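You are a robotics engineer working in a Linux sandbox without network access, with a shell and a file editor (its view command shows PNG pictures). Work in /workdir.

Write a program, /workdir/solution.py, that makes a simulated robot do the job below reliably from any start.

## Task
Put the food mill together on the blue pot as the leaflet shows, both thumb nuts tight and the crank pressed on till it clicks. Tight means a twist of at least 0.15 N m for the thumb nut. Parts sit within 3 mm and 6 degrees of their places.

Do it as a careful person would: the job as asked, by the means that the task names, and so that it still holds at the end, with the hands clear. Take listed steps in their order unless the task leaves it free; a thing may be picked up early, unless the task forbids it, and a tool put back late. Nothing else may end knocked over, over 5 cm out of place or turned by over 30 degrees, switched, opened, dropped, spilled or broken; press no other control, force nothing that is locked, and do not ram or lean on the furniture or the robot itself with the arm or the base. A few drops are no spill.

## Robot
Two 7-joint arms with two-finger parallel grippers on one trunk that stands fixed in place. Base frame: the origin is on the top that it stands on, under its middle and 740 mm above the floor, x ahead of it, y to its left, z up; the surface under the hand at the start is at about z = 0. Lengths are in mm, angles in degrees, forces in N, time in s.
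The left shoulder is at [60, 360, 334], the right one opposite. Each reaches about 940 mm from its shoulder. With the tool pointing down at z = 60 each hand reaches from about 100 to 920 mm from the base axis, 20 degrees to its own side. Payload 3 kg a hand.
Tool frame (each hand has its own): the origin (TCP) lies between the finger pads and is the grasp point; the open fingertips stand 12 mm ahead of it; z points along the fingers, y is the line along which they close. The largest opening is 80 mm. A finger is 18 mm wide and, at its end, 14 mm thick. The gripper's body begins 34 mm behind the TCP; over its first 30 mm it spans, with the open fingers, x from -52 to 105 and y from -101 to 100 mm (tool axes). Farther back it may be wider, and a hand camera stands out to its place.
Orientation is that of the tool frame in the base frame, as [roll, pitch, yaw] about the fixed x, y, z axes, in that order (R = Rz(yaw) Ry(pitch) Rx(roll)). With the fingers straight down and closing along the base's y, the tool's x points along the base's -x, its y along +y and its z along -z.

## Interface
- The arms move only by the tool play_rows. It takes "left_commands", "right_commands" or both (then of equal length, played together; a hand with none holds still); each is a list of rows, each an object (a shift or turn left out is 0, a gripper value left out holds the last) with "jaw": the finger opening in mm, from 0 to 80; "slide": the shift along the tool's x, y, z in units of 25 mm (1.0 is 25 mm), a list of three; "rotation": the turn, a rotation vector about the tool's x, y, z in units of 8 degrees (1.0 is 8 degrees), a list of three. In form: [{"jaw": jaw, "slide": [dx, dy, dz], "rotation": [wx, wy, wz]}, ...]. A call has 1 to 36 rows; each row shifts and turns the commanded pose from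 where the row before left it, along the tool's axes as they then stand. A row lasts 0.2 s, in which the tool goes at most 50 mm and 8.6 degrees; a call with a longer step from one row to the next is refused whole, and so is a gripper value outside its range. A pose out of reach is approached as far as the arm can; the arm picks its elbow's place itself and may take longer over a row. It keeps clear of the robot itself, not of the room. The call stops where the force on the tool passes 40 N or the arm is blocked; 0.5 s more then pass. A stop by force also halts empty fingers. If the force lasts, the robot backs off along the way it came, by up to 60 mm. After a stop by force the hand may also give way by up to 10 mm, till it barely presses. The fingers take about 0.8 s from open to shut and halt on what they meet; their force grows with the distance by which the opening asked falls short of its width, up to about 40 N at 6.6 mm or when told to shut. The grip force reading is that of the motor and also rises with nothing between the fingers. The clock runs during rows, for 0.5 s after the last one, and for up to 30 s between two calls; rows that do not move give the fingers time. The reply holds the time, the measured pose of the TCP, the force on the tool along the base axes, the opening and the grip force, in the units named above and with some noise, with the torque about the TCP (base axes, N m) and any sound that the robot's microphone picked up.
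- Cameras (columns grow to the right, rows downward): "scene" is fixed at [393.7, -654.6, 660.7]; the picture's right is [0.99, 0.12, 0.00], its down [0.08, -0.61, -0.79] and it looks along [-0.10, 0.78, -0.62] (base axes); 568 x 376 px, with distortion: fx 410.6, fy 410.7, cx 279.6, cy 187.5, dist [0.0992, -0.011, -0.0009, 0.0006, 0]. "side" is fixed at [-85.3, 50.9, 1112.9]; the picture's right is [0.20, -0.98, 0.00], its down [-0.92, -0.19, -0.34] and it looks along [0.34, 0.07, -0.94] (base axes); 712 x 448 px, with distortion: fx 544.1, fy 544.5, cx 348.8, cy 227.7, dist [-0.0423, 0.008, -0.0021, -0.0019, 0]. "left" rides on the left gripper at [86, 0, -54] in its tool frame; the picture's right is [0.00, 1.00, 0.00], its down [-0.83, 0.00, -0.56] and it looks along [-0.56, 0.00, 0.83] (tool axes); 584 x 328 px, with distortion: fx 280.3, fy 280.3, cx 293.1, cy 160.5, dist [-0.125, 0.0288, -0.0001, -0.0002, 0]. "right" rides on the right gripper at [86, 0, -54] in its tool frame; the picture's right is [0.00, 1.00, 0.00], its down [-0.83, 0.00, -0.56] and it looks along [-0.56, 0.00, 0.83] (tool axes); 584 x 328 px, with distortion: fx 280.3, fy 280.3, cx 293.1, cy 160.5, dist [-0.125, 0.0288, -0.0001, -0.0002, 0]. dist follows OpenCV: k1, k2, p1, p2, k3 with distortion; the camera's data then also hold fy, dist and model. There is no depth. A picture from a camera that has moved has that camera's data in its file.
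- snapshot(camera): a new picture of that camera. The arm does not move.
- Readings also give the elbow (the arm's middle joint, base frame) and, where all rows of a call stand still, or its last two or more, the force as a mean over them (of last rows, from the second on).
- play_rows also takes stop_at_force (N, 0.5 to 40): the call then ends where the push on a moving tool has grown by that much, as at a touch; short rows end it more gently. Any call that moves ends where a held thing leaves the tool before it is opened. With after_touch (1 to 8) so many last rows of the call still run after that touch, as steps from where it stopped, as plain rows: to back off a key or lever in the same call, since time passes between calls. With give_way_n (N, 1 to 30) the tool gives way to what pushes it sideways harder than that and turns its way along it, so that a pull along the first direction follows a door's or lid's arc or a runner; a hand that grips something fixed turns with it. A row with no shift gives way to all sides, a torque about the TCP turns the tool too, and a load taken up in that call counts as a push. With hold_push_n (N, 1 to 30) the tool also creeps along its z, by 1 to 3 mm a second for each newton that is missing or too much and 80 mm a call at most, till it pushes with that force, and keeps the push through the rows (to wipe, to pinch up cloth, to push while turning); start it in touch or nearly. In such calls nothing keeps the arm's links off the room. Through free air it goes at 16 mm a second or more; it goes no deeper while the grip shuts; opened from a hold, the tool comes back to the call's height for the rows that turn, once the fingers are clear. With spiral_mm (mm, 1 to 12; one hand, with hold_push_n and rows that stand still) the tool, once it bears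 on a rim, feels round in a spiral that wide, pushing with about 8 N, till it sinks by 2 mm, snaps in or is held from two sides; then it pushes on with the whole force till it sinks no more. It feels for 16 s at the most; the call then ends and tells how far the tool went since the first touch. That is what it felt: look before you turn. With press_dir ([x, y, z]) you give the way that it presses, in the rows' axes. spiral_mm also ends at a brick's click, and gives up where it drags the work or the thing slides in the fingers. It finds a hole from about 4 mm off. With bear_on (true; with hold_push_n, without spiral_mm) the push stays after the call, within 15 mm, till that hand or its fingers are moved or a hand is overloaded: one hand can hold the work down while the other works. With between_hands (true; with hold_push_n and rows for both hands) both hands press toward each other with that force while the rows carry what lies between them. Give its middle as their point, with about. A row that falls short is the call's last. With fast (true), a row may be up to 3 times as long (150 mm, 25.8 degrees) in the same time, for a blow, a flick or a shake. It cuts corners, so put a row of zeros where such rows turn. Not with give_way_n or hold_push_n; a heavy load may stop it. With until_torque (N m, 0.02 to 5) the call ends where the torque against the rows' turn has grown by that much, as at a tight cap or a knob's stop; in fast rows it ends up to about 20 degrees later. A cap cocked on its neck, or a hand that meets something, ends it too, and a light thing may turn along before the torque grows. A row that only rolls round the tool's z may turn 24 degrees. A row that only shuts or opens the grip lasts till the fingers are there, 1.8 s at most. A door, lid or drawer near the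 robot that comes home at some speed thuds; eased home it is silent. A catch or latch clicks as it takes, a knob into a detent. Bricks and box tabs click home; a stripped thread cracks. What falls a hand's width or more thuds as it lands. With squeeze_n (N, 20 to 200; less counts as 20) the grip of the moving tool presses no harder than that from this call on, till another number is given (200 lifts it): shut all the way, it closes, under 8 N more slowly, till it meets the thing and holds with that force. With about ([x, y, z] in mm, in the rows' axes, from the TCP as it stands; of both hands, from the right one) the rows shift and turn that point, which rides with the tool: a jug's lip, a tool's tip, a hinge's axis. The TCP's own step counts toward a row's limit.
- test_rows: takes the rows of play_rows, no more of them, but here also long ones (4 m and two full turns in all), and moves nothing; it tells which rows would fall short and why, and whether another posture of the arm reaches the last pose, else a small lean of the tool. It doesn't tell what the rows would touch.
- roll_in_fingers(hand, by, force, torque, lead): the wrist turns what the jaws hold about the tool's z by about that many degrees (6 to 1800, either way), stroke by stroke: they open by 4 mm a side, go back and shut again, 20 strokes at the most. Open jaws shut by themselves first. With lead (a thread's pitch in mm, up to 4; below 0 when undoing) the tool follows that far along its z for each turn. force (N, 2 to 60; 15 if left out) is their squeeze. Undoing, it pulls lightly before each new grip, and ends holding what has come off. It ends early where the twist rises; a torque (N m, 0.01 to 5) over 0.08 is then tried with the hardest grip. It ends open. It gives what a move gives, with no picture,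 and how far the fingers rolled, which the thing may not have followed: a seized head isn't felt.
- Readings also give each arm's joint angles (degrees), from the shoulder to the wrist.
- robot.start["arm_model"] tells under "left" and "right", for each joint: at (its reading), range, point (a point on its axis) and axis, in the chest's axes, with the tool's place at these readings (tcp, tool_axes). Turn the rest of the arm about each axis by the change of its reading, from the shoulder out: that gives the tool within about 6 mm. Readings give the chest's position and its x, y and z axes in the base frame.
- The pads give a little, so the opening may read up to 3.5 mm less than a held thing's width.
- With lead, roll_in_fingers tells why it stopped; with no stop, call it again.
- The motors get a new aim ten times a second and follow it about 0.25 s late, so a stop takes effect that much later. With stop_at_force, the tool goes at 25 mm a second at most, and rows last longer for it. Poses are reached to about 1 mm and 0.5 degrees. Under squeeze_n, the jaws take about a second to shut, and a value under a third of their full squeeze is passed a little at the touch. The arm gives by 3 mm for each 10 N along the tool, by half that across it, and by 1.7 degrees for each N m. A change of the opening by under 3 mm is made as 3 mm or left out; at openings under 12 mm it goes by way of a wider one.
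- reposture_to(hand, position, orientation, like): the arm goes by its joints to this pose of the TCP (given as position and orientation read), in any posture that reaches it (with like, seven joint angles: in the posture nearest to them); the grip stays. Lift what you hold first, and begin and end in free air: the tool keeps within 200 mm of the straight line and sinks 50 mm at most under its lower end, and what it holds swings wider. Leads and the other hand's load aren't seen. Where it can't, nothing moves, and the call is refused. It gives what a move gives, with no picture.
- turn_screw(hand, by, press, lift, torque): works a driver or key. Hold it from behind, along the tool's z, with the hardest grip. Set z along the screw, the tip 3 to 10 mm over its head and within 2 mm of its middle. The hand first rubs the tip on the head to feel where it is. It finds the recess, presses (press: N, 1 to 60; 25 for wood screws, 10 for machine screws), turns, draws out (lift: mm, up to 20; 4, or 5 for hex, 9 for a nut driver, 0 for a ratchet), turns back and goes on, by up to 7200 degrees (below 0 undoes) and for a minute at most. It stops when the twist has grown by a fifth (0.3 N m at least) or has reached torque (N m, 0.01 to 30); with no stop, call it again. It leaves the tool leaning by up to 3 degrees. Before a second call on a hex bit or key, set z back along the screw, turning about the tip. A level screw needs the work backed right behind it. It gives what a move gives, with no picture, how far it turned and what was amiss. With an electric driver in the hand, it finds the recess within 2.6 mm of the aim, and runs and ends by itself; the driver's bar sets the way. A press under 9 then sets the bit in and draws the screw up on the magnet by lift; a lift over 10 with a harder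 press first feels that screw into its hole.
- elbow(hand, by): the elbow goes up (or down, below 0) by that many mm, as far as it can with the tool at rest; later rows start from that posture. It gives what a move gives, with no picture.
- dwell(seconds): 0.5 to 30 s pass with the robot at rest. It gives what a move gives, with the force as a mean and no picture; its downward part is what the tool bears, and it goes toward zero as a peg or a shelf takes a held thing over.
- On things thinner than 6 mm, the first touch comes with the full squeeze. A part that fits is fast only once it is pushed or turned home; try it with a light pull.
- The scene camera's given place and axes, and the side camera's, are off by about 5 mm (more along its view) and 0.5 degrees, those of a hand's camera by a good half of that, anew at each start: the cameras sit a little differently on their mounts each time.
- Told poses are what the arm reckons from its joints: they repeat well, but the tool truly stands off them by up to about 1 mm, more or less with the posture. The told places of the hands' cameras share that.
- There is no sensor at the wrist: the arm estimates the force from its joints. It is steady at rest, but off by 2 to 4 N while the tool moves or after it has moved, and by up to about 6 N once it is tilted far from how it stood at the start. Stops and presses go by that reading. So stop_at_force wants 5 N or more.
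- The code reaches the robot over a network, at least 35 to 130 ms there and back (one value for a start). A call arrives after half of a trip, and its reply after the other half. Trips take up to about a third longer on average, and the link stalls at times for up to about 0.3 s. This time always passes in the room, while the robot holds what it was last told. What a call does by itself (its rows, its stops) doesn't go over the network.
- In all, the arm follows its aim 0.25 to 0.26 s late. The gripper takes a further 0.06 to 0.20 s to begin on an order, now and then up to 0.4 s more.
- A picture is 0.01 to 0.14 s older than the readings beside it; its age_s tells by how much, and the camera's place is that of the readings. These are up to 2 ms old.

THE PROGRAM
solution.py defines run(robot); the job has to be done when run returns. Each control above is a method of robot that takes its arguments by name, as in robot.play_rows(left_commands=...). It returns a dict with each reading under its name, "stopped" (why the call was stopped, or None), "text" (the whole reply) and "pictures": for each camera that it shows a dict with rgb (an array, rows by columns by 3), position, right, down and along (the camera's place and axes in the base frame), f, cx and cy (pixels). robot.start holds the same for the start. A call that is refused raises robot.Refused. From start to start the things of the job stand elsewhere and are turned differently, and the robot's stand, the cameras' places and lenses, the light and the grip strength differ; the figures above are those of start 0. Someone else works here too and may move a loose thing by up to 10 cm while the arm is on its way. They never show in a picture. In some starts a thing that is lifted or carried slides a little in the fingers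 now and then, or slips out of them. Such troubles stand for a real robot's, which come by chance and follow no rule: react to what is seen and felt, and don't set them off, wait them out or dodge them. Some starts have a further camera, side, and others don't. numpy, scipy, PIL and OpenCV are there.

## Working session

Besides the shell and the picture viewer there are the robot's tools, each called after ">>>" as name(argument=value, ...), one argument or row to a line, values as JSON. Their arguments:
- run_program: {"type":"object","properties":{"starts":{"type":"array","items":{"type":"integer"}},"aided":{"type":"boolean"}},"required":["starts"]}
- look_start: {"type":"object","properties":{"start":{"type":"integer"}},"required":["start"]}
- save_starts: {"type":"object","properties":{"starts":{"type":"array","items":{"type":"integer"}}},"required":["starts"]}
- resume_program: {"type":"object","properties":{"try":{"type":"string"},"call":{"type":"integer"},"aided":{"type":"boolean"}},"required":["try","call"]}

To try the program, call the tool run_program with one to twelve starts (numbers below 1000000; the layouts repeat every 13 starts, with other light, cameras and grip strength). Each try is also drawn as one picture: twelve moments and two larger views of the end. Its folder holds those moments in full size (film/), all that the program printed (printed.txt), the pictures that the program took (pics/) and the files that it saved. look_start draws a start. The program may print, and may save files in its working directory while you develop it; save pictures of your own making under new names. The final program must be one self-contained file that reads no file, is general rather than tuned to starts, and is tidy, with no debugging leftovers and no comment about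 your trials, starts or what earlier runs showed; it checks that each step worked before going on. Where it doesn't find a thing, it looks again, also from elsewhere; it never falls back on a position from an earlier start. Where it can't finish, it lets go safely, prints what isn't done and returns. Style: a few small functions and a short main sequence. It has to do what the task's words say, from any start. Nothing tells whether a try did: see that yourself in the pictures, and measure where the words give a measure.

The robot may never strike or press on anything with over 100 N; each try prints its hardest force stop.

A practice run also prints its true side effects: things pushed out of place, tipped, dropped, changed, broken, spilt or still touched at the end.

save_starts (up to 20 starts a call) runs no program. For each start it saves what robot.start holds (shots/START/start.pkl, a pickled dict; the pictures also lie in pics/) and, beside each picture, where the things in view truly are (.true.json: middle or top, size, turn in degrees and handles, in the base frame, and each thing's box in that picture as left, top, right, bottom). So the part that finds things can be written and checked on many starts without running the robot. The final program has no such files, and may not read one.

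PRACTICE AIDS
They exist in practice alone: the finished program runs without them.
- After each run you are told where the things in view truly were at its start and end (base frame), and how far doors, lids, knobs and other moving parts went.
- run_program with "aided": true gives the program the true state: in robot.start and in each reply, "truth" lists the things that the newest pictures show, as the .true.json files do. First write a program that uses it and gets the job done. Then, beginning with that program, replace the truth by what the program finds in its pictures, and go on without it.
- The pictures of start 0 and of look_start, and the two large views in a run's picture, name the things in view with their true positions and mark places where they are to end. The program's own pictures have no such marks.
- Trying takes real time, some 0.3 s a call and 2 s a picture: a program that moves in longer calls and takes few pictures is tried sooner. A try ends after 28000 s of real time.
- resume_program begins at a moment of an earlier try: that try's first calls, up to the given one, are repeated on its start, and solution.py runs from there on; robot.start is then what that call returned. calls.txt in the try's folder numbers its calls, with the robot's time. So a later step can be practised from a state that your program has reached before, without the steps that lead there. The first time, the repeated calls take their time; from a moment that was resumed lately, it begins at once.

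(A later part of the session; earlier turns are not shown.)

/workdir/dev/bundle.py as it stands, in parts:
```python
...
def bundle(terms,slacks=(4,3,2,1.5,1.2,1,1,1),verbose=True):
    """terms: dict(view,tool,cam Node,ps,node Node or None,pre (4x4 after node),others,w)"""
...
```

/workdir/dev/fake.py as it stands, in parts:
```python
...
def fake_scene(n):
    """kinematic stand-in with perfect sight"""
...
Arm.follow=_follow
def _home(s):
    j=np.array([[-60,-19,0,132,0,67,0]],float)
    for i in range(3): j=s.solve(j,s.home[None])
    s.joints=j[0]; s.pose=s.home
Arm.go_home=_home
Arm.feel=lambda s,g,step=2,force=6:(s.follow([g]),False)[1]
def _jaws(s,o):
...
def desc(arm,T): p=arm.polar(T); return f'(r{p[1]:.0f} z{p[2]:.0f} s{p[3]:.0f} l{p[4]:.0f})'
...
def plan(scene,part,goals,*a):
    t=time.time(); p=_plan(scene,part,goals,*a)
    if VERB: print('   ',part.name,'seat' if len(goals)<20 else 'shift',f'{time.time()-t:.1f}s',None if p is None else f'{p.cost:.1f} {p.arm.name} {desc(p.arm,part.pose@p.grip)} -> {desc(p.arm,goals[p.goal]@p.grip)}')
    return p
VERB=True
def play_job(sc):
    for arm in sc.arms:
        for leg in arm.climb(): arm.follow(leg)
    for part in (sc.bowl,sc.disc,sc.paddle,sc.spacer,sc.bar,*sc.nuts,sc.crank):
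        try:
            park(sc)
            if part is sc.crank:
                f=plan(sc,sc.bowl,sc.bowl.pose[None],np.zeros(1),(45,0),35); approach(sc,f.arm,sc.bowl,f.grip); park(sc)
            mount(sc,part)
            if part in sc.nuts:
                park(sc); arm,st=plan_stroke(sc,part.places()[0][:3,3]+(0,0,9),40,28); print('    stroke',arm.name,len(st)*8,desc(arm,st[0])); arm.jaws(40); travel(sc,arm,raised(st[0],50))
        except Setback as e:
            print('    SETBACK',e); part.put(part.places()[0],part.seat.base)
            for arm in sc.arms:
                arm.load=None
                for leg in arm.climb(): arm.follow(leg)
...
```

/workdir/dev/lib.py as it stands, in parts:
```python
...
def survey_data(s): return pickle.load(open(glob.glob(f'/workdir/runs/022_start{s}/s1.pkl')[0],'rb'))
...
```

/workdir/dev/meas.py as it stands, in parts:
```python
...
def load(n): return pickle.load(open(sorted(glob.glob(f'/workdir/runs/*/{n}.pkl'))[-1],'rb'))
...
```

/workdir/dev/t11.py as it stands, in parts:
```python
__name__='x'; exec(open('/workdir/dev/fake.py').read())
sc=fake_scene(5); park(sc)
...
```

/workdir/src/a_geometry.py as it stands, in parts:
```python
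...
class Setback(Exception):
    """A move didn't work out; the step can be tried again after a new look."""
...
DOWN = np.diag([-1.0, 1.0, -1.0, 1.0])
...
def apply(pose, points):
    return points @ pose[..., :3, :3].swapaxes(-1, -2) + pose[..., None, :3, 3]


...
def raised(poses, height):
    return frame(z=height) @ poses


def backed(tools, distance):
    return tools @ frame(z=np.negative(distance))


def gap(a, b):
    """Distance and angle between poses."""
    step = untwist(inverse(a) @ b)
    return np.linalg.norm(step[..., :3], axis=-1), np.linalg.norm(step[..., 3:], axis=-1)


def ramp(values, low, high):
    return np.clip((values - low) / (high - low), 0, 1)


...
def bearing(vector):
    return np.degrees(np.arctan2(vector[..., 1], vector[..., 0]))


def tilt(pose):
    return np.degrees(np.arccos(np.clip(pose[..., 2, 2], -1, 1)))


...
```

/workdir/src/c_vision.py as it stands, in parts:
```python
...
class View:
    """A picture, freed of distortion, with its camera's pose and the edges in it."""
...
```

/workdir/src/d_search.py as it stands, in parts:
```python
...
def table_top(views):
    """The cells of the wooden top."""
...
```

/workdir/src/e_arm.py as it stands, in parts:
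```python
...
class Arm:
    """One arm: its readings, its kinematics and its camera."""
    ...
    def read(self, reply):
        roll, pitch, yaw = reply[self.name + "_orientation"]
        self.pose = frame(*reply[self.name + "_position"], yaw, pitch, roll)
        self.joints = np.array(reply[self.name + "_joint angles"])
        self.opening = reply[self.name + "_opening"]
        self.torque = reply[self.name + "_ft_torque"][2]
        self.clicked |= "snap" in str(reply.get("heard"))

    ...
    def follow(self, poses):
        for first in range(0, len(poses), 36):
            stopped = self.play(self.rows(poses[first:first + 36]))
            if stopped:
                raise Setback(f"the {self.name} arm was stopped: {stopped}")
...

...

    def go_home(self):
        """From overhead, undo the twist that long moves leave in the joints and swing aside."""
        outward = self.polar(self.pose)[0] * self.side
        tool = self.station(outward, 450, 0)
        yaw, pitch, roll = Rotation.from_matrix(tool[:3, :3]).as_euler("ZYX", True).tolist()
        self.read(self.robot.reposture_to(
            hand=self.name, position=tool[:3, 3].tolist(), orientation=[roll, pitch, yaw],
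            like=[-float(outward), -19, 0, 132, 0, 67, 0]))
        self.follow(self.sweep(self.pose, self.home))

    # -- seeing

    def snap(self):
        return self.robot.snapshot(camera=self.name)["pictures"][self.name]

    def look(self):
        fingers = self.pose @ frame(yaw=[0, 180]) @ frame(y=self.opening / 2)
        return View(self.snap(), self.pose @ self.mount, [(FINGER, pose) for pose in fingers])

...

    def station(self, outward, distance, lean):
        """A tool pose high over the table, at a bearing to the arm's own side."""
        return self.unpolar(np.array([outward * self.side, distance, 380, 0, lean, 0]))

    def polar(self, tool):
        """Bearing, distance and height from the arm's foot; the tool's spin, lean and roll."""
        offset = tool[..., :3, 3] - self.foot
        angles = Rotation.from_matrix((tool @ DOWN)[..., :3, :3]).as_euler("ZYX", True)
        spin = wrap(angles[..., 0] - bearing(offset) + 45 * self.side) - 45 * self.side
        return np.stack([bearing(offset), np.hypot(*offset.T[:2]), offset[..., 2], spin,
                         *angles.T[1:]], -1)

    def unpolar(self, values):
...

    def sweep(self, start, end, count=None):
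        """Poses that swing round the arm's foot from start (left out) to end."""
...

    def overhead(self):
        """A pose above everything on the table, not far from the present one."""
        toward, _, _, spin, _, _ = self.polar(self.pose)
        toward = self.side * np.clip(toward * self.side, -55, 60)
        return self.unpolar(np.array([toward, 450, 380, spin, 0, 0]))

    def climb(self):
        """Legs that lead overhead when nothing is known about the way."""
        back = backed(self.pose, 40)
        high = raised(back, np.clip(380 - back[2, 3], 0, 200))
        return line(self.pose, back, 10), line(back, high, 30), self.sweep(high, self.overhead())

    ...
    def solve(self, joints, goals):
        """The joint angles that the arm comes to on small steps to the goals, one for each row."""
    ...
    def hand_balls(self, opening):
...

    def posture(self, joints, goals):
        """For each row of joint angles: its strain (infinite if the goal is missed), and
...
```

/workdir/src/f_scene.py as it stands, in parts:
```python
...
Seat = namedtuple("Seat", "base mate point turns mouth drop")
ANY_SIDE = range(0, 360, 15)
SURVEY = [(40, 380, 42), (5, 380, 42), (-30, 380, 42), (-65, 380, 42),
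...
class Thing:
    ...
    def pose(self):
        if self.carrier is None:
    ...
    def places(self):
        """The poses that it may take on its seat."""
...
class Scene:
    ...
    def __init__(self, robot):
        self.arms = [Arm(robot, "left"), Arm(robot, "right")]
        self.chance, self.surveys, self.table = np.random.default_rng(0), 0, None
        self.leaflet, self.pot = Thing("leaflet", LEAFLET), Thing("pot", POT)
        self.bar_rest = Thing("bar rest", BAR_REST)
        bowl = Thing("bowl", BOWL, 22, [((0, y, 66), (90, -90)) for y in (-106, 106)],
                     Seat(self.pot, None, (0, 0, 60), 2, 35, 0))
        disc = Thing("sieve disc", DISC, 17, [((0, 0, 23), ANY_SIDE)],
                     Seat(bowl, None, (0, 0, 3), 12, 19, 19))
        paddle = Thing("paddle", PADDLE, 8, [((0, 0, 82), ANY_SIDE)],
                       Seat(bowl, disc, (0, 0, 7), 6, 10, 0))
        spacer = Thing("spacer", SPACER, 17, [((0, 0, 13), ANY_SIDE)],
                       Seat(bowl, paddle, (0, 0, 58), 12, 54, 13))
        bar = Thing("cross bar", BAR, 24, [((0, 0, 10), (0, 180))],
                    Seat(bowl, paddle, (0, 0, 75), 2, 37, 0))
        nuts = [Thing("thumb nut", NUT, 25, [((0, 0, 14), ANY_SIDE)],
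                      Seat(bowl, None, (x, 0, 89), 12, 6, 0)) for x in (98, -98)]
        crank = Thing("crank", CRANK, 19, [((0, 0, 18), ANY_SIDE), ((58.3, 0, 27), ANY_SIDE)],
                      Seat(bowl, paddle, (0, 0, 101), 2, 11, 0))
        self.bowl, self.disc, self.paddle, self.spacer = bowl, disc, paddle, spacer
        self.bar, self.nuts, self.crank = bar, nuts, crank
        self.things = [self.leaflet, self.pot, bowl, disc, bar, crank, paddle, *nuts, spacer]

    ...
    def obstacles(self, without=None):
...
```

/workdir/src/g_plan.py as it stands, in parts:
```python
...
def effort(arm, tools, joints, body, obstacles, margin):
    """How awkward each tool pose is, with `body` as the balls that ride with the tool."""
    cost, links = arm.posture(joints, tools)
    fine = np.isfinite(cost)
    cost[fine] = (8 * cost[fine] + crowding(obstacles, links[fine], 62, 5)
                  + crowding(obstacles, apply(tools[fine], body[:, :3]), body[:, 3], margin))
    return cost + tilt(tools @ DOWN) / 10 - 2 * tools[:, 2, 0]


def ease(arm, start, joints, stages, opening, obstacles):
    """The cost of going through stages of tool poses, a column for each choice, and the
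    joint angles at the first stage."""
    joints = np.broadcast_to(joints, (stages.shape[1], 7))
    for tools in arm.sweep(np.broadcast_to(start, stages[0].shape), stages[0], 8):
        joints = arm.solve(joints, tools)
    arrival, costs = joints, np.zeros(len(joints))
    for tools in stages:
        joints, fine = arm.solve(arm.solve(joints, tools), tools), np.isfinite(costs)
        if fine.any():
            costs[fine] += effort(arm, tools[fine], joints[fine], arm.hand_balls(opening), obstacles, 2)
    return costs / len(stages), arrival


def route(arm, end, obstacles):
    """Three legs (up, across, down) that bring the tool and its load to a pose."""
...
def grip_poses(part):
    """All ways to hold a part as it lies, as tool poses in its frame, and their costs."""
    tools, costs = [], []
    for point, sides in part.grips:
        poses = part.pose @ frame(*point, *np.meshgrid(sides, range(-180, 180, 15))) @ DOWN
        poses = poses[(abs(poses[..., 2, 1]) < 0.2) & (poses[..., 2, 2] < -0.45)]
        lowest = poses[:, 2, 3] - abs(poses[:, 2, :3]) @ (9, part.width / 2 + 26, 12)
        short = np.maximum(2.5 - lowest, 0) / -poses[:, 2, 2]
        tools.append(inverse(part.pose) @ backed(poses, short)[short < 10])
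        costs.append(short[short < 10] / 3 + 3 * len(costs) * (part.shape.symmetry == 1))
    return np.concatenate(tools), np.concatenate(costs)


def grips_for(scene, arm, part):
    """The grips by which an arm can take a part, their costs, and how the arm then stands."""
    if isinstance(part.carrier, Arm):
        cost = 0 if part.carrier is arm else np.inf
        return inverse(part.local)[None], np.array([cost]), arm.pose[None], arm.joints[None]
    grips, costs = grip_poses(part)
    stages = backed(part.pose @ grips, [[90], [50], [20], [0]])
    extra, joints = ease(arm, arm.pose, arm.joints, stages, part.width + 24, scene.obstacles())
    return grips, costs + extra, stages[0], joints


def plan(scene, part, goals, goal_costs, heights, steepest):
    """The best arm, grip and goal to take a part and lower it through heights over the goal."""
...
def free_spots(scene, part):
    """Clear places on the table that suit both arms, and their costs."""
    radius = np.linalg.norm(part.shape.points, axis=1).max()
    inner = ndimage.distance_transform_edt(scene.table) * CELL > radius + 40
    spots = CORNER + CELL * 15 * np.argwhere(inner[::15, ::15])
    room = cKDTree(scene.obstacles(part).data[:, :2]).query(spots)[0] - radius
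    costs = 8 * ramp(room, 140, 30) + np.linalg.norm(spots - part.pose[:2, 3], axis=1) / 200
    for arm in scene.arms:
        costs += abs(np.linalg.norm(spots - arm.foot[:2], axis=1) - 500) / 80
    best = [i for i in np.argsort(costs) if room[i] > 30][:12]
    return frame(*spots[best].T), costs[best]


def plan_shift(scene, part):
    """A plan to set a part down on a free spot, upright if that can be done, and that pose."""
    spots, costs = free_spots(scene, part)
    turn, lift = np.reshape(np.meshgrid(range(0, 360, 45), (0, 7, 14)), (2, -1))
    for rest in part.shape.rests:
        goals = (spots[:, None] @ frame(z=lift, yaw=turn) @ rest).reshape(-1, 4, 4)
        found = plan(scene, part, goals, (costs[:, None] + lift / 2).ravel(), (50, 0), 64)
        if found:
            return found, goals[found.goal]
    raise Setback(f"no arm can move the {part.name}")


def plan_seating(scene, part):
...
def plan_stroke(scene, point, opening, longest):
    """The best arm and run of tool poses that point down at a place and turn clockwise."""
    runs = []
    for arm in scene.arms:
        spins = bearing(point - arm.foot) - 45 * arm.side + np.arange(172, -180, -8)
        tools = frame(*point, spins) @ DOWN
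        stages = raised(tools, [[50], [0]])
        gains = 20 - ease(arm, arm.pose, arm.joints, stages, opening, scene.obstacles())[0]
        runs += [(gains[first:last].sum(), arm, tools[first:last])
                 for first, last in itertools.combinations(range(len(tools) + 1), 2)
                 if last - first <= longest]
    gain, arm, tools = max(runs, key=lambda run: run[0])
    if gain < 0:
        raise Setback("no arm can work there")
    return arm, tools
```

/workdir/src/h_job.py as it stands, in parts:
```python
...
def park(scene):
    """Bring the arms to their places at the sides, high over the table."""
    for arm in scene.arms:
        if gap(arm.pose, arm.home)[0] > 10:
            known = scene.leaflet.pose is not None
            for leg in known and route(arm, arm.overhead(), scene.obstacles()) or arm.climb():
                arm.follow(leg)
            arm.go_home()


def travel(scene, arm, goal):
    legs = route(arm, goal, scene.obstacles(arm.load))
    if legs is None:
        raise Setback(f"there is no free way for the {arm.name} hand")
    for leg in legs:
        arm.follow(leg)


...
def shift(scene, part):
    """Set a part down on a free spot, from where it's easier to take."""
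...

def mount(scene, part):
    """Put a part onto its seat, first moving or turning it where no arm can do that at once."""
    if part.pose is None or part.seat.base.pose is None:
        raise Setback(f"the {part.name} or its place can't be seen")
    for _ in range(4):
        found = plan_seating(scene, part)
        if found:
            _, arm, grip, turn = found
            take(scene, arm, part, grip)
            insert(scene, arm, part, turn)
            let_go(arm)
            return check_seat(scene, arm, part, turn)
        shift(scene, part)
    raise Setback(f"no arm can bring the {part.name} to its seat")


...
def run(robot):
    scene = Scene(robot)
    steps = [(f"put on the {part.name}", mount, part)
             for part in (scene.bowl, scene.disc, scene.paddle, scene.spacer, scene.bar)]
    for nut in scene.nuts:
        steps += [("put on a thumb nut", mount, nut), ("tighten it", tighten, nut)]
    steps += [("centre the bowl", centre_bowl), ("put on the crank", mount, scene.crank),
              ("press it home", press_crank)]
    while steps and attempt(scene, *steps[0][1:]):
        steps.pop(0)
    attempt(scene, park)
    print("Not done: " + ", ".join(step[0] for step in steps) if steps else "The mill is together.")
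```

```bash
cd /workdir && python - <<'EOF'
def sub(f,a,b,n=1):
    s=open(f).read(); assert a in s,(f,a); open(f,'w').write(s.replace(a,b,n))
def between(f,a,b,new):
    s=open(f).read(); i=s.index(a); j=s.index(b,i); open(f,'w').write(s[:i]+new+s[j:])
f='src/g_plan.py'
sub(f,'''        found = plan(scene, part, goals, (costs[:, None] + lift / 2).ravel(), (50, 0), 64)
''','''        top_away = 4 * (1 + goals[:, 0, 2])
        found = plan(scene, part, goals, (costs[:, None] + lift / 2).ravel() + top_away, (50, 0), 64)
''')
sub(f,"short[short < 10] / 3 + 3 * len(costs) * (part.shape.symmetry == 1))","short[short < 10] / 3)")
f='src/h_job.py'
sub(f,'''    for _ in range(4):
        found = plan_seating(scene, part)
        if found:
''','''    for dearest in (9, 15, np.inf, np.inf):
        found = plan_seating(scene, part)
        if found and found.cost < dearest:
''')
sub(f,'''def mount(scene''','''def make_room(scene):
    """Move the parts that would be hard to get at with the bowl on the pot."""
    bowl = scene.bowl
    for part in scene.things:
        if part.seat and part is not bowl and gap(part.pose, scene.pot.pose)[0] < 220:
            lying = bowl.pose
            bowl.put(bowl.places()[0])
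            cost = min(grips_for(scene, arm, part)[1].min() for arm in scene.arms)
            bowl.put(lying)
            if cost > 7:
                shift(scene, part)


def mount(scene''')
sub(f,'''    steps = [(f"put on''','''    steps = [("make room round the pot", make_room)]
    steps += [(f"put on''')
sub('dev/fake.py','''    for part in (sc.bowl''','''    park(sc)
    try: make_room(sc)
    except Setback as e: print('    SETBACK',e)
    for part in (sc.bowl''')
sub('dev/fake.py','''    if VERB: print('   ',part.name,'seat' if len(goals)<20 else 'shift',f'{time.time()-t:.1f}s',''','''    if VERB and (p is None or p.cost>6 or len(goals)>20): print('   ',part.name,'seat' if len(goals)<20 else 'shift',f'{time.time()-t:.1f}s',''')
sub('dev/fake.py',"print('    stroke',arm.name,len(st)*8,desc(arm,st[0]));","len(st)<28 and print('    stroke',arm.name,len(st)*8,desc(arm,st[0]));")
EOF
cat > dev/t12.py <<'EOF'
exec(open('/workdir/dev/bundle.py').read())
cams=pickle.load(open('v/cams.pkl','rb')); out={}
for s in range(100,112):
    d=survey_data(s); out[s%13]=table_top([View(e['pic'],e['tool']@cams[s,e['arm']],[(OPEN_JAWS,e['tool'])]) for e in d['log'] if e['tag']=='survey'])
pickle.dump(out,open('v/tables.pkl','wb'))
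EOF
export OMP_NUM_THREADS=1 OPENBLAS_NUM_THREADS=1; python dev/t12.py; (python dev/fake.py 0 1 2 3 4 5 6 > v/a.txt 2>&1 &  python dev/fake.py 7 8 9 10 11 12 > v/b.txt 2>&1; wait); cat v/a.txt v/b.txt | cut -c1-150
```

```text
layout 0
    sieve disc seat 2.5s None
    sieve disc shift 0.8s 16.6 left (r495 z23 s27 l15) -> (r530 z23 s64 l15)
    sieve disc seat 4.5s None
    sieve disc shift 1.2s 13.9 left (r530 z23 s-101 l0) -> (r530 z23 s-191 l0)
    sieve disc seat 4.4s None
    sieve disc shift 1.2s 13.9 left (r530 z23 s-11 l0) -> (r530 z23 s-146 l0)
    sieve disc seat 4.3s None
    sieve disc shift 1.1s 13.9 left (r530 z23 s-146 l0) -> (r530 z23 s-101 l0)
    SETBACK no arm can bring the sieve disc to its seat
    spacer seat 2.7s 6.0 right (r537 z14 s113 l0) -> (r523 z132 s141 l0)
    cross bar seat 0.4s 6.3 right (r609 z24 s57 l15) -> (r523 z145 s6 l15)
    !! short right [318.11   8.72 380.  ] [  -1.08  -30.04   48.57  130.63   23.28   71.8  -228.29]
    stroke left 128 (r328 z158 s-73 l0)
    crank seat 0.2s None
    crank shift 0.4s 21.4 left (r394 z19 s-163 l-31) -> (r622 z32 s68 l60)
    crank seat 2.8s 7.1 left (r619 z27 s24 l30) -> (r293 z188 s14 l30)
layout 1
    bowl seat 0.7s 6.4 left (r326 z66 s60 l15) -> (r479 z126 s34 l15)
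    !! short right [351.15 -16.99 380.  ] [   0.59  -26.7    43.17  130.95   19.06   70.24 -208.8 ]
    crank seat 0.2s None
    crank shift 0.5s 23.8 left (r618 z19 s-205 l-31) -> (r821 z32 s-129 l60)
layout 2
    thumb nut shift 1.1s None
    thumb nut shift 1.1s None
    SETBACK no arm can move the thumb nut
    thumb nut seat 0.6s None
    thumb nut shift 0.6s None
    thumb nut shift 0.6s None
    SETBACK no arm can move the thumb nut
    crank seat 0.2s None
    crank shift 0.2s None
    crank shift 0.3s 13.7 left (r629 z18 s16 l14) -> (r506 z18 s4 l14)
    crank seat 0.1s None
    crank shift 0.3s None
    crank shift 0.3s 9.1 left (r503 z16 s-169 l1) -> (r503 z16 s-169 l1)
    crank seat 0.1s None
    crank shift 0.3s None
    crank shift 0.3s 9.1 left (r503 z16 s-169 l1) -> (r503 z16 s-169 l1)
    crank seat 0.1s None
    crank shift 0.3s None
    crank shift 0.3s 9.1 left (r503 z16 s-169 l1) -> (r503 z16 s-169 l1)
    SETBACK no arm can bring the crank to its seat
layout 3
    crank seat 0.1s None
    crank shift 0.2s 25.6 right (r728 z19 s-50 l-31) -> (r773 z32 s157 l60)
layout 4
    thumb nut seat 3.6s 6.5 right (r442 z16 s-61 l15) -> (r759 z165 s202 l15)
    crank seat 0.3s None
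    crank shift 0.3s None
    crank shift 0.9s 13.0 right (r557 z16 s-8 l1) -> (r520 z16 s106 l1)
    crank seat 0.1s None
    crank shift 0.1s None
    crank shift 0.7s 10.3 right (r462 z16 s107 l1) -> (r462 z16 s107 l1)
    crank seat 0.1s None
    crank shift 0.1s None
    crank shift 0.7s 10.3 right (r462 z16 s107 l1) -> (r462 z16 s107 l1)
    crank seat 0.1s None
    crank shift 0.1s None
    crank shift 0.7s 10.3 right (r462 z16 s107 l1) -> (r462 z16 s107 l1)
    SETBACK no arm can bring the crank to its seat
layout 5
    !! short right [380.68 -44.31 380.  ] [  -4.7   -26.75   43.27  130.93   19.15   70.28 -208.87]
    crank seat 0.1s None
    crank shift 0.4s None
    crank shift 0.9s 9.2 left (r562 z16 s-117 l1) -> (r494 z16 s-176 l1)
    crank seat 0.1s None
    crank shift 0.3s None
    crank shift 1.0s 9.0 left (r494 z16 s-176 l1) -> (r494 z16 s-176 l1)
    crank seat 0.1s None
    crank shift 0.3s None
    crank shift 1.0s 9.0 left (r494 z16 s-176 l1) -> (r494 z16 s-176 l1)
    crank seat 0.1s None
    crank shift 0.3s None
    crank shift 0.9s 9.0 left (r494 z16 s-176 l1) -> (r494 z16 s-176 l1)
    SETBACK no arm can bring the crank to its seat
layout 6
    crank seat 0.1s None
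    crank shift 0.5s 22.6 left (r502 z19 s-188 l-31) -> (r567 z32 s47 l60)
layout 7
    bowl seat 0.3s 6.9 left (r350 z66 s-38 l30) -> (r291 z126 s38 l30)
    paddle seat 5.8s 6.3 right (r313 z82 s11 l30) -> (r575 z149 s-23 l30)
    spacer seat 5.5s 11.0 right (r256 z17 s1 l30) -> (r573 z135 s141 l30)
    spacer shift 1.9s 11.3 left (r716 z14 s-53 l0) -> (r510 z14 s64 l0)
    spacer seat 7.7s 7.7 right (r341 z14 s-35 l0) -> (r575 z132 s52 l0)
    cross bar seat 0.4s 8.0 right (r510 z24 s-123 l30) -> (r575 z145 s202 l30)
    thumb nut seat 2.2s 10.7 right (r213 z17 s1 l45) -> (r664 z166 s-131 l45)
    thumb nut shift 0.7s 9.8 left (r541 z14 s-186 l0) -> (r564 z15 s22 l0)
    thumb nut seat 3.7s 7.9 right (r299 z17 s18 l30) -> (r665 z166 s214 l30)
    stroke right 112 (r667 z158 s129 l0)
    crank seat 0.2s None
    crank shift 0.1s None
    crank shift 0.4s 12.1 left (r410 z16 s-57 l-1) -> (r502 z16 s66 l-1)
    SETBACK there is no free way for the left hand
layout 8
    thumb nut shift 2.5s 15.1 left (r688 z16 s54 l15) -> (r529 z16 s-124 l15)
    paddle seat 3.0s 6.4 right (r306 z82 s-0 l30) -> (r339 z149 s15 l30)
    spacer seat 1.0s 8.1 left (r797 z16 s-168 l15) -> (r631 z134 s76 l15)
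    cross bar seat 0.3s 8.6 right (r365 z24 s90 l15) -> (r339 z145 s-30 l15)
    thumb nut seat 3.2s 9.5 right (r495 z17 s200 l30) -> (r260 z166 s-25 l30)
    thumb nut shift 1.0s 10.2 right (r497 z14 s35 l0) -> (r595 z14 s-48 l0)
    crank seat 0.1s None
    crank shift 0.4s None
    crank shift 0.8s 13.1 right (r380 z16 s117 l1) -> (r540 z16 s112 l1)
    crank seat 0.1s None
    crank shift 0.4s None
    crank shift 1.5s 6.8 right (r482 z16 s114 l1) -> (r482 z16 s114 l1)
    crank seat 0.1s None
    crank shift 0.4s None
    crank shift 1.5s 6.8 right (r482 z16 s114 l1) -> (r482 z16 s114 l1)
    crank seat 0.1s None
    crank shift 0.4s None
    crank shift 1.5s 6.8 right (r482 z16 s114 l1) -> (r482 z16 s114 l1)
    SETBACK no arm can bring the crank to its seat
layout 9
    cross bar seat 0.5s 6.1 right (r592 z24 s26 l15) -> (r561 z145 s145 l15)
    thumb nut seat 1.8s 8.2 left (r466 z16 s7 l-15) -> (r659 z165 s-143 l-15)
    crank seat 0.1s None
    crank shift 0.1s None
    crank shift 0.7s 12.7 left (r361 z16 s-56 l-1) -> (r503 z16 s5 l-1)
    crank seat 0.1s None
    crank shift 0.5s 24.3 right (r791 z19 s-51 l-31) -> (r827 z31 s165 l60)
    SETBACK there is no free way for the right hand
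layout 10
    sieve disc seat 4.0s None
    sieve disc shift 1.7s 15.0 right (r291 z23 s2 l30) -> (r522 z23 s-88 l30)
    paddle seat 2.8s 7.2 right (r466 z82 s-16 l30) -> (r270 z149 s-0 l30)
    cross bar seat 0.2s 9.7 right (r424 z24 s-78 l30) -> (r270 z145 s-15 l30)
    cross bar shift 1.1s 15.8 right (r424 z24 s102 l0) -> (r522 z17 s122 l0)
    thumb nut seat 2.5s 7.5 left (r686 z16 s-96 l-15) -> (r729 z165 s-117 l-15)
    thumb nut seat 1.3s 13.4 right (r527 z17 s-95 l45) -> (r181 z166 s6 l45)
    thumb nut shift 1.3s 9.1 right (r527 z14 s144 l0) -> (r510 z14 s-93 l0)
    crank seat 0.1s None
    crank shift 0.1s None
    crank shift 0.7s 17.0 right (r292 z18 s111 l-14) -> (r514 z18 s120 l-14)
    crank seat 0.2s None
    crank shift 1.3s 23.0 left (r419 z19 s55 l-31) -> (r338 z31 s-89 l60)
layout 11
    thumb nut seat 2.0s 11.4 left (r574 z17 s116 l30) -> (r219 z166 s-21 l30)
    thumb nut shift 0.6s 11.4 left (r575 z15 s-64 l0) -> (r487 z15 s11 l0)
    thumb nut seat 4.1s 7.1 right (r306 z16 s17 l15) -> (r658 z165 s196 l15)
    crank seat 0.2s None
    crank shift 0.5s 23.8 left (r620 z19 s-19 l-31) -> (r785 z32 s-125 l60)
layout 12
    spacer seat 1.7s 10.5 right (r719 z16 s152 l-15) -> (r585 z134 s171 l-15)
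    spacer shift 0.8s 16.9 right (r719 z16 s152 l-15) -> (r383 z16 s212 l-15)
    crank seat 0.1s None
    crank shift 0.1s None
    crank shift 1.5s 10.5 left (r484 z18 s89 l14) -> (r610 z18 s71 l14)
    crank seat 0.1s None
    crank shift 0.5s None
    crank shift 1.6s 7.1 left (r609 z16 s-108 l1) -> (r609 z16 s-108 l1)
    crank seat 0.1s None
    crank shift 0.5s None
    crank shift 1.6s 7.1 left (r609 z16 s-108 l1) -> (r609 z16 s-108 l1)
    crank seat 0.1s None
    crank shift 0.5s None
    crank shift 1.6s 7.1 left (r609 z16 s-108 l1) -> (r609 z16 s-108 l1)
    SETBACK no arm can bring the crank to its seat
```

```bash
cd /workdir && python - <<'EOF'
def sub(f,a,b,n=1):
    s=open(f).read(); assert a in s,(f,a); open(f,'w').write(s.replace(a,b,n))
def between(f,a,b,new):
    s=open(f).read(); i=s.index(a); j=s.index(b,i); open(f,'w').write(s[:i]+new+s[j:])
f='src/e_arm.py'
between(f,'    def go_home(','    # -- seeing','''    def swing(self, goal):
        """Go by the joints from one overhead pose to another, ending with the elbow up."""
        count = int(abs(self.polar(goal) - self.polar(self.pose))[0] / 70) + 1
        for tool, like in zip(*self.overhead(self.sweep(self.pose, goal, count))):
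            angles = Rotation.from_matrix(tool[:3, :3]).as_euler("xyz", True)
            self.read(self.robot.reposture_to(hand=self.name, position=tool[:3, 3].tolist(),
                                              orientation=angles.tolist(), like=like.tolist()))
        if gap(self.pose, goal)[0] > 5:
            raise Setback(f"the {self.name} arm was stopped overhead")

''')
between(f,'    def overhead(','    def climb(','''    def overhead(self, tools):
        """Poses above everything on the table, near the tool poses, and their joint angles."""
        outward, spin = (self.polar(tools) * self.side).T[[0, 3]]
        outward, spin = np.clip(outward, -65, 70), np.clip(spin, -195, 105)
        joints = np.stack(np.broadcast_arrays(-outward, -19, 0, 132, 0, 67, spin), -1)
        return self.station(outward, 450, 0, spin), joints

''')
sub(f,'self.sweep(high, self.overhead())','self.sweep(high, self.overhead(high)[0])')
between(f,'    def station(','    def polar(','''    def station(self, outward, distance, lean, spin=0):
        """A tool pose high over the table, at a bearing to the arm's own side."""
        values = np.broadcast_arrays(outward * self.side, distance, 380, spin * self.side, lean, 0)
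        return self.unpolar(np.stack(values, -1))

''')
f='src/g_plan.py'
sub(f,'def ease(arm, start, joints, stages, opening, obstacles):','def ease(arm, starts, joints, stages, opening, obstacles):')
sub(f,'''    joints = np.broadcast_to(joints, (stages.shape[1], 7))
    for tools in arm.sweep(np.broadcast_to(start, stages[0].shape), stages[0], 8):''','''    for tools in arm.sweep(starts, stages[0], 8):''')
sub(f,'ease(arm, arm.pose, arm.joints, stages, part.width + 24, scene.obstacles())','ease(arm, *arm.overhead(stages[0]), stages, part.width + 24, scene.obstacles())')
sub(f,'ease(arm, arm.pose, arm.joints, stages, opening, scene.obstacles())','ease(arm, *arm.overhead(tools), stages, opening, scene.obstacles())')
sub(f,'8 * ramp(room, 140, 30)','6 * ramp(room, 130, 30)')
sub(f,'abs(np.linalg.norm(spots - arm.foot[:2], axis=1) - 500) / 80','10 * ramp(abs(np.linalg.norm(spots - arm.foot[:2], axis=1) - 540), 80, 280) ** 2')
f='src/h_job.py'
sub(f,'''            known = scene.leaflet.pose is not None
            for leg in known and route(arm, arm.overhead(), scene.obstacles()) or arm.climb():
                arm.follow(leg)
            arm.go_home()
''','''            above, known = arm.overhead(arm.pose)[0], scene.leaflet.pose is not None
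            for leg in known and route(arm, above, scene.obstacles()) or arm.climb():
                arm.follow(leg)
            arm.swing(arm.home)
''')
sub(f,'''def travel(scene, arm, goal):
''','''def travel(scene, arm, goal):
    if gap(arm.pose, arm.home)[0] < 10 and not arm.load:
        arm.swing(arm.overhead(goal)[0])
''')
f='dev/fake.py'
between(f,'def _home','Arm.feel=','''def _swing(s,goal):
    T,j=s.overhead(goal[None])
    for i in range(3): j=s.solve(j,T)
    s.joints=j[0]; s.pose=T[0]
Arm.swing=_swing
def why(arm,starts,joints,stages,opening,obs):
    for tools in arm.sweep(starts,stages[0],8): joints=arm.solve(joints,tools)
    out=[[] for _ in joints]
    for tools in stages:
        joints=arm.solve(arm.solve(joints,tools),tools); c,links=arm.posture(joints,tools); B=arm.hand_balls(opening)
        rl=(obs.query(links)[0]-62).min(1); C=apply(tools,B[:,:3]); rh=obs.query(C)[0]-B[:,3]; rt=(C[...,2]-B[:,3]).min(1)
        for k in range(len(joints)): out[k].append((c[k],rl[k],rh[k].min(),rt[k],rh[k].argmin()))
    return [f'{desc(arm,stages[-1][k])} strain {max(x[0] for x in o):.1f} links {min(x[1] for x in o):.0f} hand {min(x[2] for x in o):.0f} at {B[min(o,key=lambda x:x[2])[4]].round()} table {min(x[3] for x in o):.0f} j {joints[k].round()}' for k,o in enumerate(out)],np.array([min(min(x[1],x[2],x[3]) for x in o) for o in out])
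''')
EOF
cat > dev/t11.py <<'EOF'
__name__='x'; exec(open('/workdir/dev/fake.py').read())
sc=fake_scene(2); park(sc); print(sc.leaflet.pose[:3,3],bearing(sc.leaflet.pose[:3,0]))
for part in sc.nuts:
  if part.pose[0,3]<400:
    for arm in sc.arms:
        g,c=grip_poses(part); st=backed(part.pose@g,[[90],[50],[20],[0]]); w,m=why(arm,*arm.overhead(st[0]),st,part.width+24,sc.obstacles())
        for k in np.argsort(-m)[:5]: print(arm.name,w[k])
arm=sc.arms[0]
T=np.array([arm.unpolar(np.array([0,r,31,s,60,0.])) for r in (400,560,700) for s in range(-210,130,30)])
S=arm.unpolar(np.array([[0,500,100,0,-30,0.]]*len(T))); _,j=ease(arm,*arm.overhead(S),S[None],40,sc.obstacles())
w,m=why(arm,S,j,raised(T,[[50],[0]]),35,cKDTree([[0,0,0]]))
for x in w: print(x[:34],x[x.index(' j '):])
EOF
export OMP_NUM_THREADS=1 OPENBLAS_NUM_THREADS=1; python dev/t11.py
```

```text
[185. -26.   0.] 86.0
left (r417 z16 s-106 l15) strain 0.1 links 1 hand 1 at [-13. -96. -41.   7.] table 4 j [ 48.  23.  -3. 145. -64.  15. -46.]
left (r417 z16 s-151 l15) strain 0.2 links 6 hand -2 at [ 86.   4. -58.  10.] table 4 j [  39.   25.    0.  142. -102.    5.  -58.]
left (r416 z17 s-150 l30) strain 0.2 links 31 hand -4 at [-43.   7. -54.  10.] table 4 j [  -2.   32.   44.  147. -128.   36.  -42.]
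left (r417 z16 s-121 l15) strain 0.1 links -1 hand -4 at [ 86.   4. -58.  10.] table 4 j [ 45.  24.  -2. 145. -77.  12. -50.]
left (r416 z17 s-135 l30) strain 0.2 links 4 hand -5 at [-43.   7. -54.  10.] table 4 j [  25.   25.   22.  145. -114.   30.  -30.]
right (r493 z16 s150 l15) strain 0.0 links 5 hand 1 at [-13. -96. -41.   7.] table 4 j [ 65.  30. -15. 138. -54.  -1. -99.]
right (r493 z14 s150 l0) strain 0.0 links -3 hand -4 at [ 13.  96. -41.   7.] table 2 j [  56.   29.    0.  136.    0.   15. -150.]
right (r493 z14 s-105 l0) strain 0.3 links -3 hand -4 at [ 13. -96. -41.   7.] table 2 j [ 56.  29.   0. 136.  -0.  15. 105.]
right (r492 z17 s135 l30) strain 0.0 links 16 hand -4 at [-43.  -7. -54.  10.] table 4 j [  49.   29.    6.  133. -102.   23.  -39.]
right (r493 z16 s135 l15) strain 0.0 links 6 hand -4 at [ 86.   4. -58.  10.] table 4 j [ 62.  30. -10. 136. -56.   6. -82.]
(r400 z31 s-210 l60) strain inf li  j [ -65.   34.   43.  153. -226.   42.  -17.]
(r400 z31 s-180 l60) strain inf li  j [ -43.   27.   33.  160. -184.   61.  -17.]
(r400 z31 s-150 l60) strain 0.3 li  j [ -26.   28.   33.  158. -141.   70.  -12.]
(r400 z31 s-120 l60) strain 0.1 li  j [ -14.   30.   31.  148. -103.   73.  -10.]
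(r400 z31 s-90 l60) strain 0.0 lin  j [ -6.  34.  25. 135. -73.  77. -10.]
(r400 z31 s-60 l60) strain 0.0 lin  j [ -2.  39.  18. 122. -47.  83.  -8.]
(r400 z31 s-30 l60) strain 0.0 lin  j [ -0.  42.  10. 111. -23.  87.  -5.]
(r400 z31 s0 l60) strain 0.0 links  j [  0.  43.  -0. 108.   0.  89.  -0.]
(r400 z31 s30 l60) strain 0.0 link  j [  0.  42. -10. 111.  23.  87.   5.]
(r400 z31 s60 l60) strain 0.0 link  j [  2.  39. -18. 122.  47.  83.   8.]
(r400 z31 s90 l60) strain 0.0 link  j [  6.  34. -25. 135.  73.  77.  10.]
(r400 z31 s120 l60) strain 0.1 lin  j [ 14.  30. -31. 148. 103.  73.  10.]
(r560 z31 s-210 l60) strain inf li  j [ -63.   58.   53.  122. -221.   18.  -27.]
(r560 z31 s-180 l60) strain inf li  j [ -32.   37.   28.  132. -179.   44.  -19.]
(r560 z31 s-150 l60) strain 0.0 li  j [ -15.   35.   20.  131. -138.   55.  -22.]
(r560 z31 s-120 l60) strain 0.0 li  j [  -4.   39.   18.  122. -101.   65.  -25.]
(r560 z31 s-90 l60) strain 0.0 lin  j [  2.  46.  14. 106. -70.  78. -26.]
(r560 z31 s-60 l60) strain 0.0 lin  j [  6.  56.  10.  85. -46.  93. -24.]
(r560 z31 s-30 l60) strain 0.0 lin  j [  5.  66.   4.  63. -23. 109. -16.]
(r560 z31 s0 l60) strain 0.3 links  j [  0.  73.  -0.  49.   0. 118.  -0.]
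(r560 z31 s30 l60) strain 0.0 link  j [ -5.  66.  -4.  63.  23. 109.  16.]
(r560 z31 s60 l60) strain 0.0 link  j [ -6.  56. -10.  85.  46.  93.  24.]
(r560 z31 s90 l60) strain 0.0 link  j [ -2.  46. -15. 106.  70.  78.  26.]
(r560 z31 s120 l60) strain 0.0 lin  j [  4.  39. -18. 122. 101.  65.  25.]
(r700 z31 s-210 l60) strain inf li  j [ -53.   84.   62.   81. -201.   -6.  -60.]
(r700 z31 s-180 l60) strain inf li  j [ -26.   52.   27.  101. -174.   28.  -27.]
(r700 z31 s-150 l60) strain 0.0 li  j [  -7.   48.   12.  102. -130.   42.  -34.]
(r700 z31 s-120 l60) strain 0.0 li  j [  2.  53.  10.  93. -93.  60. -41.]
(r700 z31 s-90 l60) strain 0.0 lin  j [  9.  65.   7.  69. -66.  81. -44.]
(r700 z31 s-60 l60) strain inf lin  j [ 16. 101. -27.   4. -18. 114. -55.]
(r700 z31 s-30 l60) strain inf lin  j [ -0. 109. -22.   6.  -4. 147. -34.]
(r700 z31 s0 l60) strain inf links  j [ -0.  65.   0.  50.  -0. 102.   0.]
(r700 z31 s30 l60) strain inf link  j [  0. 109.  22.   6.   4. 147.  34.]
(r700 z31 s60 l60) strain inf link  j [-16. 102.  27.   3.  18. 115.  55.]
(r700 z31 s90 l60) strain 0.0 link  j [-8. 65. -7. 69. 66. 81. 44.]
(r700 z31 s120 l60) strain 0.0 lin  j [ -2.  53. -10.  93.  93.  60.  41.]
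```

```bash
cd /workdir && python - <<'EOF'
def sub(f,a,b,n=1):
    s=open(f).read(); assert a in s,(f,a); open(f,'w').write(s.replace(a,b,n))
sub('src/g_plan.py','links[fine], 62, 5','links[fine], 56, 5')
sub('src/g_plan.py','range(-180, 180, 15))) @ DOWN','np.arange(-180, 180, 7.5))) @ DOWN')
sub('src/f_scene.py','ANY_SIDE = range(0, 360, 15)','ANY_SIDE = range(0, 360, 10)')
sub('src/f_scene.py','[((0, 0, 14), ANY_SIDE)]','[((0, 0, z), ANY_SIDE) for z in (14, 19)]')
sub('src/g_plan.py',"short[short < 10] / 3)","short[short < 10] / 3 + len(costs) / 2)")
sub('dev/fake.py','-62).min','-56).min')
EOF
export OMP_NUM_THREADS=1 OPENBLAS_NUM_THREADS=1; (python dev/fake.py 0 1 2 3 4 5 6 > v/a.txt 2>&1 &  python dev/fake.py 7 8 9 10 11 12 > v/b.txt 2>&1; wait); cat v/a.txt v/b.txt | cut -c1-150 | grep -v 'crank seat.*None'
```

```text
layout 0
    sieve disc seat 4.1s None
    sieve disc shift 1.9s 16.0 left (r495 z23 s57 l15) -> (r457 z23 s31 l15)
    cross bar seat 0.6s 6.3 right (r609 z24 s57 l15) -> (r523 z145 s6 l15)
    crank shift 0.5s 22.0 left (r394 z19 s-163 l-31) -> (r677 z32 s100 l60)
layout 1
    bowl seat 1.1s 6.5 right (r824 z66 s41 l-15) -> (r559 z126 s-51 l-15)
    crank shift 0.6s 26.5 left (r618 z19 s-205 l-31) -> (r488 z32 s70 l60)
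layout 2
    thumb nut shift 7.7s 16.2 left (r417 z19 s-106 l15) -> (r672 z19 s15 l15)
    crank shift 0.3s None
    crank shift 0.6s 17.1 left (r628 z17 s16 l6) -> (r604 z17 s21 l6)
    crank shift 0.3s None
    crank shift 0.5s 14.6 left (r603 z16 s-159 l1) -> (r603 z16 s-159 l1)
    crank shift 0.3s None
    crank shift 0.6s 14.6 left (r603 z16 s-159 l1) -> (r603 z16 s-159 l1)
    crank shift 0.3s None
    crank shift 0.5s 14.6 left (r603 z16 s-159 l1) -> (r603 z16 s-159 l1)
    SETBACK no arm can bring the crank to its seat
layout 3
    crank shift 0.3s 24.5 right (r728 z19 s-50 l-31) -> (r755 z32 s116 l60)
layout 4
    crank shift 0.6s None
    crank shift 2.0s 16.2 right (r557 z16 s-8 l1) -> (r539 z16 s112 l1)
    crank shift 1.4s None
    crank shift 0.7s 14.2 right (r482 z16 s114 l1) -> (r482 z16 s114 l1)
    crank shift 1.4s None
    crank shift 0.7s 14.2 right (r482 z16 s114 l1) -> (r482 z16 s114 l1)
    crank shift 1.4s None
    crank shift 0.7s 14.2 right (r482 z16 s114 l1) -> (r482 z16 s114 l1)
    SETBACK no arm can bring the crank to its seat
layout 5
    crank shift 0.4s None
    crank shift 1.0s 12.3 left (r515 z16 s-120 l1) -> (r470 z16 s-160 l1)
    crank shift 1.4s None
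    crank shift 1.2s 11.2 left (r470 z16 s-160 l1) -> (r470 z16 s-160 l1)
    crank shift 1.4s None
    crank shift 1.2s 11.2 left (r470 z16 s-160 l1) -> (r470 z16 s-160 l1)
    crank shift 1.4s None
    crank shift 1.2s 11.2 left (r470 z16 s-160 l1) -> (r470 z16 s-160 l1)
    SETBACK no arm can bring the crank to its seat
layout 6
    crank shift 0.5s 27.9 left (r502 z19 s-188 l-31) -> (r467 z32 s101 l60)
layout 7
    bowl seat 0.4s 7.5 left (r350 z66 s-38 l30) -> (r291 z126 s38 l30)
    paddle seat 9.3s 6.0 right (r313 z82 s-4 l22) -> (r575 z149 s22 l22)
    spacer seat 11.7s 11.0 right (r256 z17 s1 l30) -> (r575 z135 s-68 l30)
    spacer shift 3.3s 9.6 left (r716 z14 s82 l0) -> (r440 z14 s-219 l0)
    cross bar seat 0.7s 6.0 right (r510 z24 s-123 l15) -> (r575 z145 s22 l15)
    thumb nut seat 8.0s 9.8 right (r209 z19 s1 l45) -> (r667 z168 s-132 l45)
    thumb nut shift 3.0s 9.1 left (r541 z14 s84 l0) -> (r440 z15 s-219 l0)
    stroke right 112 (r667 z158 s129 l0)
    crank shift 0.2s None
    crank shift 0.6s 14.1 left (r409 z18 s124 l16) -> (r501 z18 s-113 l16)
    crank shift 0.7s None
    crank shift 0.6s 9.7 left (r553 z16 s-110 l1) -> (r553 z16 s-110 l1)
    crank shift 0.7s None
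    crank shift 0.6s 9.7 left (r553 z16 s-110 l1) -> (r553 z16 s-110 l1)
    crank shift 0.7s None
    crank shift 0.6s 9.7 left (r553 z16 s-110 l1) -> (r553 z16 s-110 l1)
    SETBACK no arm can bring the crank to its seat
layout 8
    thumb nut shift 13.1s 12.0 left (r687 z19 s44 l7) -> (r610 z19 s31 l8)
    paddle seat 3.7s 6.4 right (r306 z82 s-5 l30) -> (r339 z149 s10 l30)
    spacer seat 2.6s 11.7 left (r798 z16 s97 l15) -> (r631 z134 s-109 l15)
    spacer shift 2.4s 15.9 left (r798 z16 s97 l15) -> (r441 z16 s-70 l15)
    cross bar seat 0.4s 8.4 right (r365 z24 s90 l22) -> (r339 z145 s-30 l22)
    thumb nut seat 12.3s 8.8 right (r497 z19 s-55 l30) -> (r258 z168 s-11 l30)
    crank shift 0.5s None
    crank shift 1.0s 10.2 right (r380 z16 s117 l1) -> (r629 z16 s127 l1)
    crank shift 1.8s None
    crank shift 1.1s 4.4 left (r465 z16 s-143 l1) -> (r465 z16 s-143 l1)
    crank shift 1.8s None
    crank shift 1.1s 4.4 left (r465 z16 s-143 l1) -> (r465 z16 s-143 l1)
    crank shift 1.8s None
    crank shift 1.1s 4.4 left (r465 z16 s-143 l1) -> (r465 z16 s-143 l1)
    SETBACK no arm can bring the crank to its seat
layout 9
    cross bar seat 0.9s 6.1 right (r592 z24 s26 l15) -> (r561 z145 s-35 l15)
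    thumb nut seat 5.5s 7.7 left (r467 z19 s27 l-15) -> (r659 z168 s-153 l-15)
    crank shift 0.2s None
    crank shift 1.4s 17.2 left (r361 z17 s-56 l6) -> (r454 z17 s12 l6)
    crank shift 1.1s 28.6 right (r707 z19 s-51 l-31) -> (r784 z31 s120 l60)
    SETBACK there is no free way for the right hand
layout 10
    sieve disc seat 10.1s 15.8 right (r291 z23 s132 l-7) -> (r270 z86 s-125 l-7)
    sieve disc shift 4.9s 13.9 right (r291 z23 s2 l30) -> (r472 z23 s96 l30)
    paddle seat 7.5s 7.3 right (r466 z82 s-11 l30) -> (r270 z149 s5 l30)
    cross bar seat 0.4s 9.8 right (r424 z24 s-78 l30) -> (r270 z145 s-15 l30)
    cross bar shift 1.8s 14.3 right (r424 z24 s102 l0) -> (r522 z17 s167 l0)
    cross bar seat 0.5s 6.1 left (r396 z14 s-90 l0) -> (r689 z150 s-110 l0)
    crank shift 0.2s None
    crank shift 0.9s 15.6 right (r292 z17 s111 l-6) -> (r513 z17 s121 l-6)
    crank shift 1.6s None
    crank shift 1.9s 5.2 right (r458 z16 s124 l1) -> (r458 z16 s124 l1)
    crank shift 1.6s None
    crank shift 1.8s 5.2 right (r458 z16 s124 l1) -> (r458 z16 s124 l1)
    crank shift 1.6s None
    crank shift 1.8s 5.2 right (r458 z16 s124 l1) -> (r458 z16 s124 l1)
    SETBACK no arm can bring the crank to its seat
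layout 11
    thumb nut seat 6.3s 10.6 left (r575 z19 s96 l45) -> (r217 z168 s-11 l45)
    thumb nut shift 2.1s 11.3 left (r575 z15 s-64 l0) -> (r431 z15 s98 l0)
    crank shift 0.5s 26.4 left (r620 z19 s-19 l-31) -> (r464 z32 s29 l60)
layout 12
    bowl seat 0.8s 6.1 left (r339 z66 s-48 l22) -> (r357 z126 s29 l22)
    spacer seat 3.3s 8.0 right (r718 z16 s152 l-7) -> (r584 z134 s-9 l-7)
    crank shift 0.2s None
    crank shift 1.6s 11.4 left (r484 z18 s89 l14) -> (r577 z18 s63 l14)
    crank shift 1.5s None
    crank shift 1.7s 8.2 left (r576 z16 s-116 l1) -> (r576 z16 s-116 l1)
    crank shift 1.5s None
    crank shift 1.8s 8.2 left (r576 z16 s-116 l1) -> (r576 z16 s-116 l1)
    crank shift 1.5s None
    crank shift 1.8s 8.2 left (r576 z16 s-116 l1) -> (r576 z16 s-116 l1)
    SETBACK no arm can bring the crank to its seat
```

```bash
cd /workdir && cat > dev/t11.py <<'EOF'
__name__='x'; exec(open('/workdir/dev/fake.py').read())
sc=fake_scene(8); park(sc)
for part in (sc.bowl,sc.disc,sc.paddle,sc.spacer,sc.bar,*sc.nuts): part.put(part.places()[0],part.seat.base)
part=sc.crank; shift(sc,part); print(part.pose)
for arm in sc.arms:
    g,c=grip_poses(part); k=tilt(g@DOWN)<70; g=g[k]; st=backed(part.pose@g,[[90],[50],[20],[0]]); w,m=why(arm,*arm.overhead(st[0]),st,part.width+24,sc.obstacles())
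    for k in np.argsort(-m)[:8]: print(arm.name,g[k][:3,3],tilt(g[k]@DOWN).round(),w[k])
EOF
export OMP_NUM_THREADS=1 OPENBLAS_NUM_THREADS=1; python dev/t11.py
```

```text
    crank shift 0.5s None
    crank shift 1.1s 10.2 right (r380 z16 s117 l1) -> (r629 z16 s127 l1)
[[ -0.    -0.02  -1.   460.  ]
 [ -1.     0.03  -0.   140.  ]
 [  0.03   1.    -0.02   9.65]
 [  0.     0.     0.     1.  ]]
left [58.3   7.62 32.85] 52.0 (r460 z19 s-141 l38) strain 0.1 links 120 hand 11 at [ 0. 26.  7.  5.] table 5 j [  10.   29.   27.  141. -127.   37.  -26.]
left [58.3   7.52 31.34] 60.0 (r462 z19 s-142 l31) strain 0.0 links 127 hand 10 at [ 0. 26.  7.  5.] table 4 j [  15.   28.   19.  138. -121.   26.  -32.]
left [58.3   7.52 31.34] 60.0 (r462 z19 s38 l-31) strain inf links 127 hand 10 at [  0. -26.   7.   5.] table 4 j [  15.   28.   19.  138. -121.   26.  148.]
left [-0.    9.06 21.75] 68.0 (r437 z18 s-149 l23) strain 0.1 links 120 hand 5 at [ 4. 32.  7.  5.] table 4 j [   4.   27.   19.  140. -121.   17.  -41.]
left [58.3   7.17 29.97] 68.0 (r463 z18 s-142 l23) strain 0.0 links 129 hand 10 at [ 0. 26.  7.  5.] table 4 j [  24.   28.    8.  136. -110.   14.  -41.]
left [-0.    9.06 21.75] 68.0 (r437 z18 s31 l-23) strain inf links 120 hand 5 at [ -4. -32.   7.   5.] table 4 j [   4.   27.   19.  140. -121.   17.  139.]
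left [58.3   7.17 29.97] 68.0 (r463 z18 s38 l-23) strain inf links 129 hand 10 at [  0. -26.   7.   5.] table 4 j [  24.   28.    8.  136. -110.   14.  139.]
left [58.3   7.62 32.85] 52.0 (r460 z19 s39 l-38) strain inf links 120 hand 11 at [  0. -26.   7.   5.] table -8 j [  10.   29.   27.  141. -127.   37.  154.]
right [58.3   7.62 32.85] 52.0 (r575 z19 s131 l38) strain 0.0 links 29 hand 11 at [ 0. 26.  7.  5.] table 5 j [ 53.  36.   0. 120. -90.  31. -44.]
right [58.3   7.52 31.34] 60.0 (r576 z19 s131 l31) strain 0.0 links 28 hand 10 at [ 0. 26.  7.  5.] table 4 j [ 55.  36.  -4. 120. -78.  23. -56.]
right [58.3   7.52 31.34] 60.0 (r576 z19 s-49 l-31) strain inf links 28 hand 10 at [  0. -26.   7.   5.] table 4 j [ 55.  36.  -4. 120. -78.  23. 124.]
right [-0.    9.06 21.75] 68.0 (r627 z18 s128 l23) strain 0.0 links 81 hand 5 at [ 4. 32.  7.  5.] table 4 j [ 60.  41.  -7. 111. -47.  22. -82.]
right [58.3   7.17 29.97] 68.0 (r576 z18 s131 l23) strain 0.0 links 36 hand 10 at [ 0. 26.  7.  5.] table 4 j [ 56.  36.  -7. 121. -59.  18. -74.]
right [-0.    9.06 21.75] 68.0 (r627 z18 s-52 l-23) strain 0.1 links 81 hand 5 at [ -4. -32.   7.   5.] table 4 j [ 60.  41.  -7. 111. -47.  22.  98.]
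right [58.3   7.17 29.97] 68.0 (r576 z18 s-49 l-23) strain 0.3 links 35 hand 10 at [  0. -26.   7.   5.] table 4 j [ 56.  36.  -7. 121. -59.  18. 106.]
right [58.3   7.62 32.85] 52.0 (r575 z19 s-49 l-38) strain inf links 29 hand 11 at [  0. -26.   7.   5.] table -8 j [ 53.  36.   0. 120. -90.  31. 136.]
```

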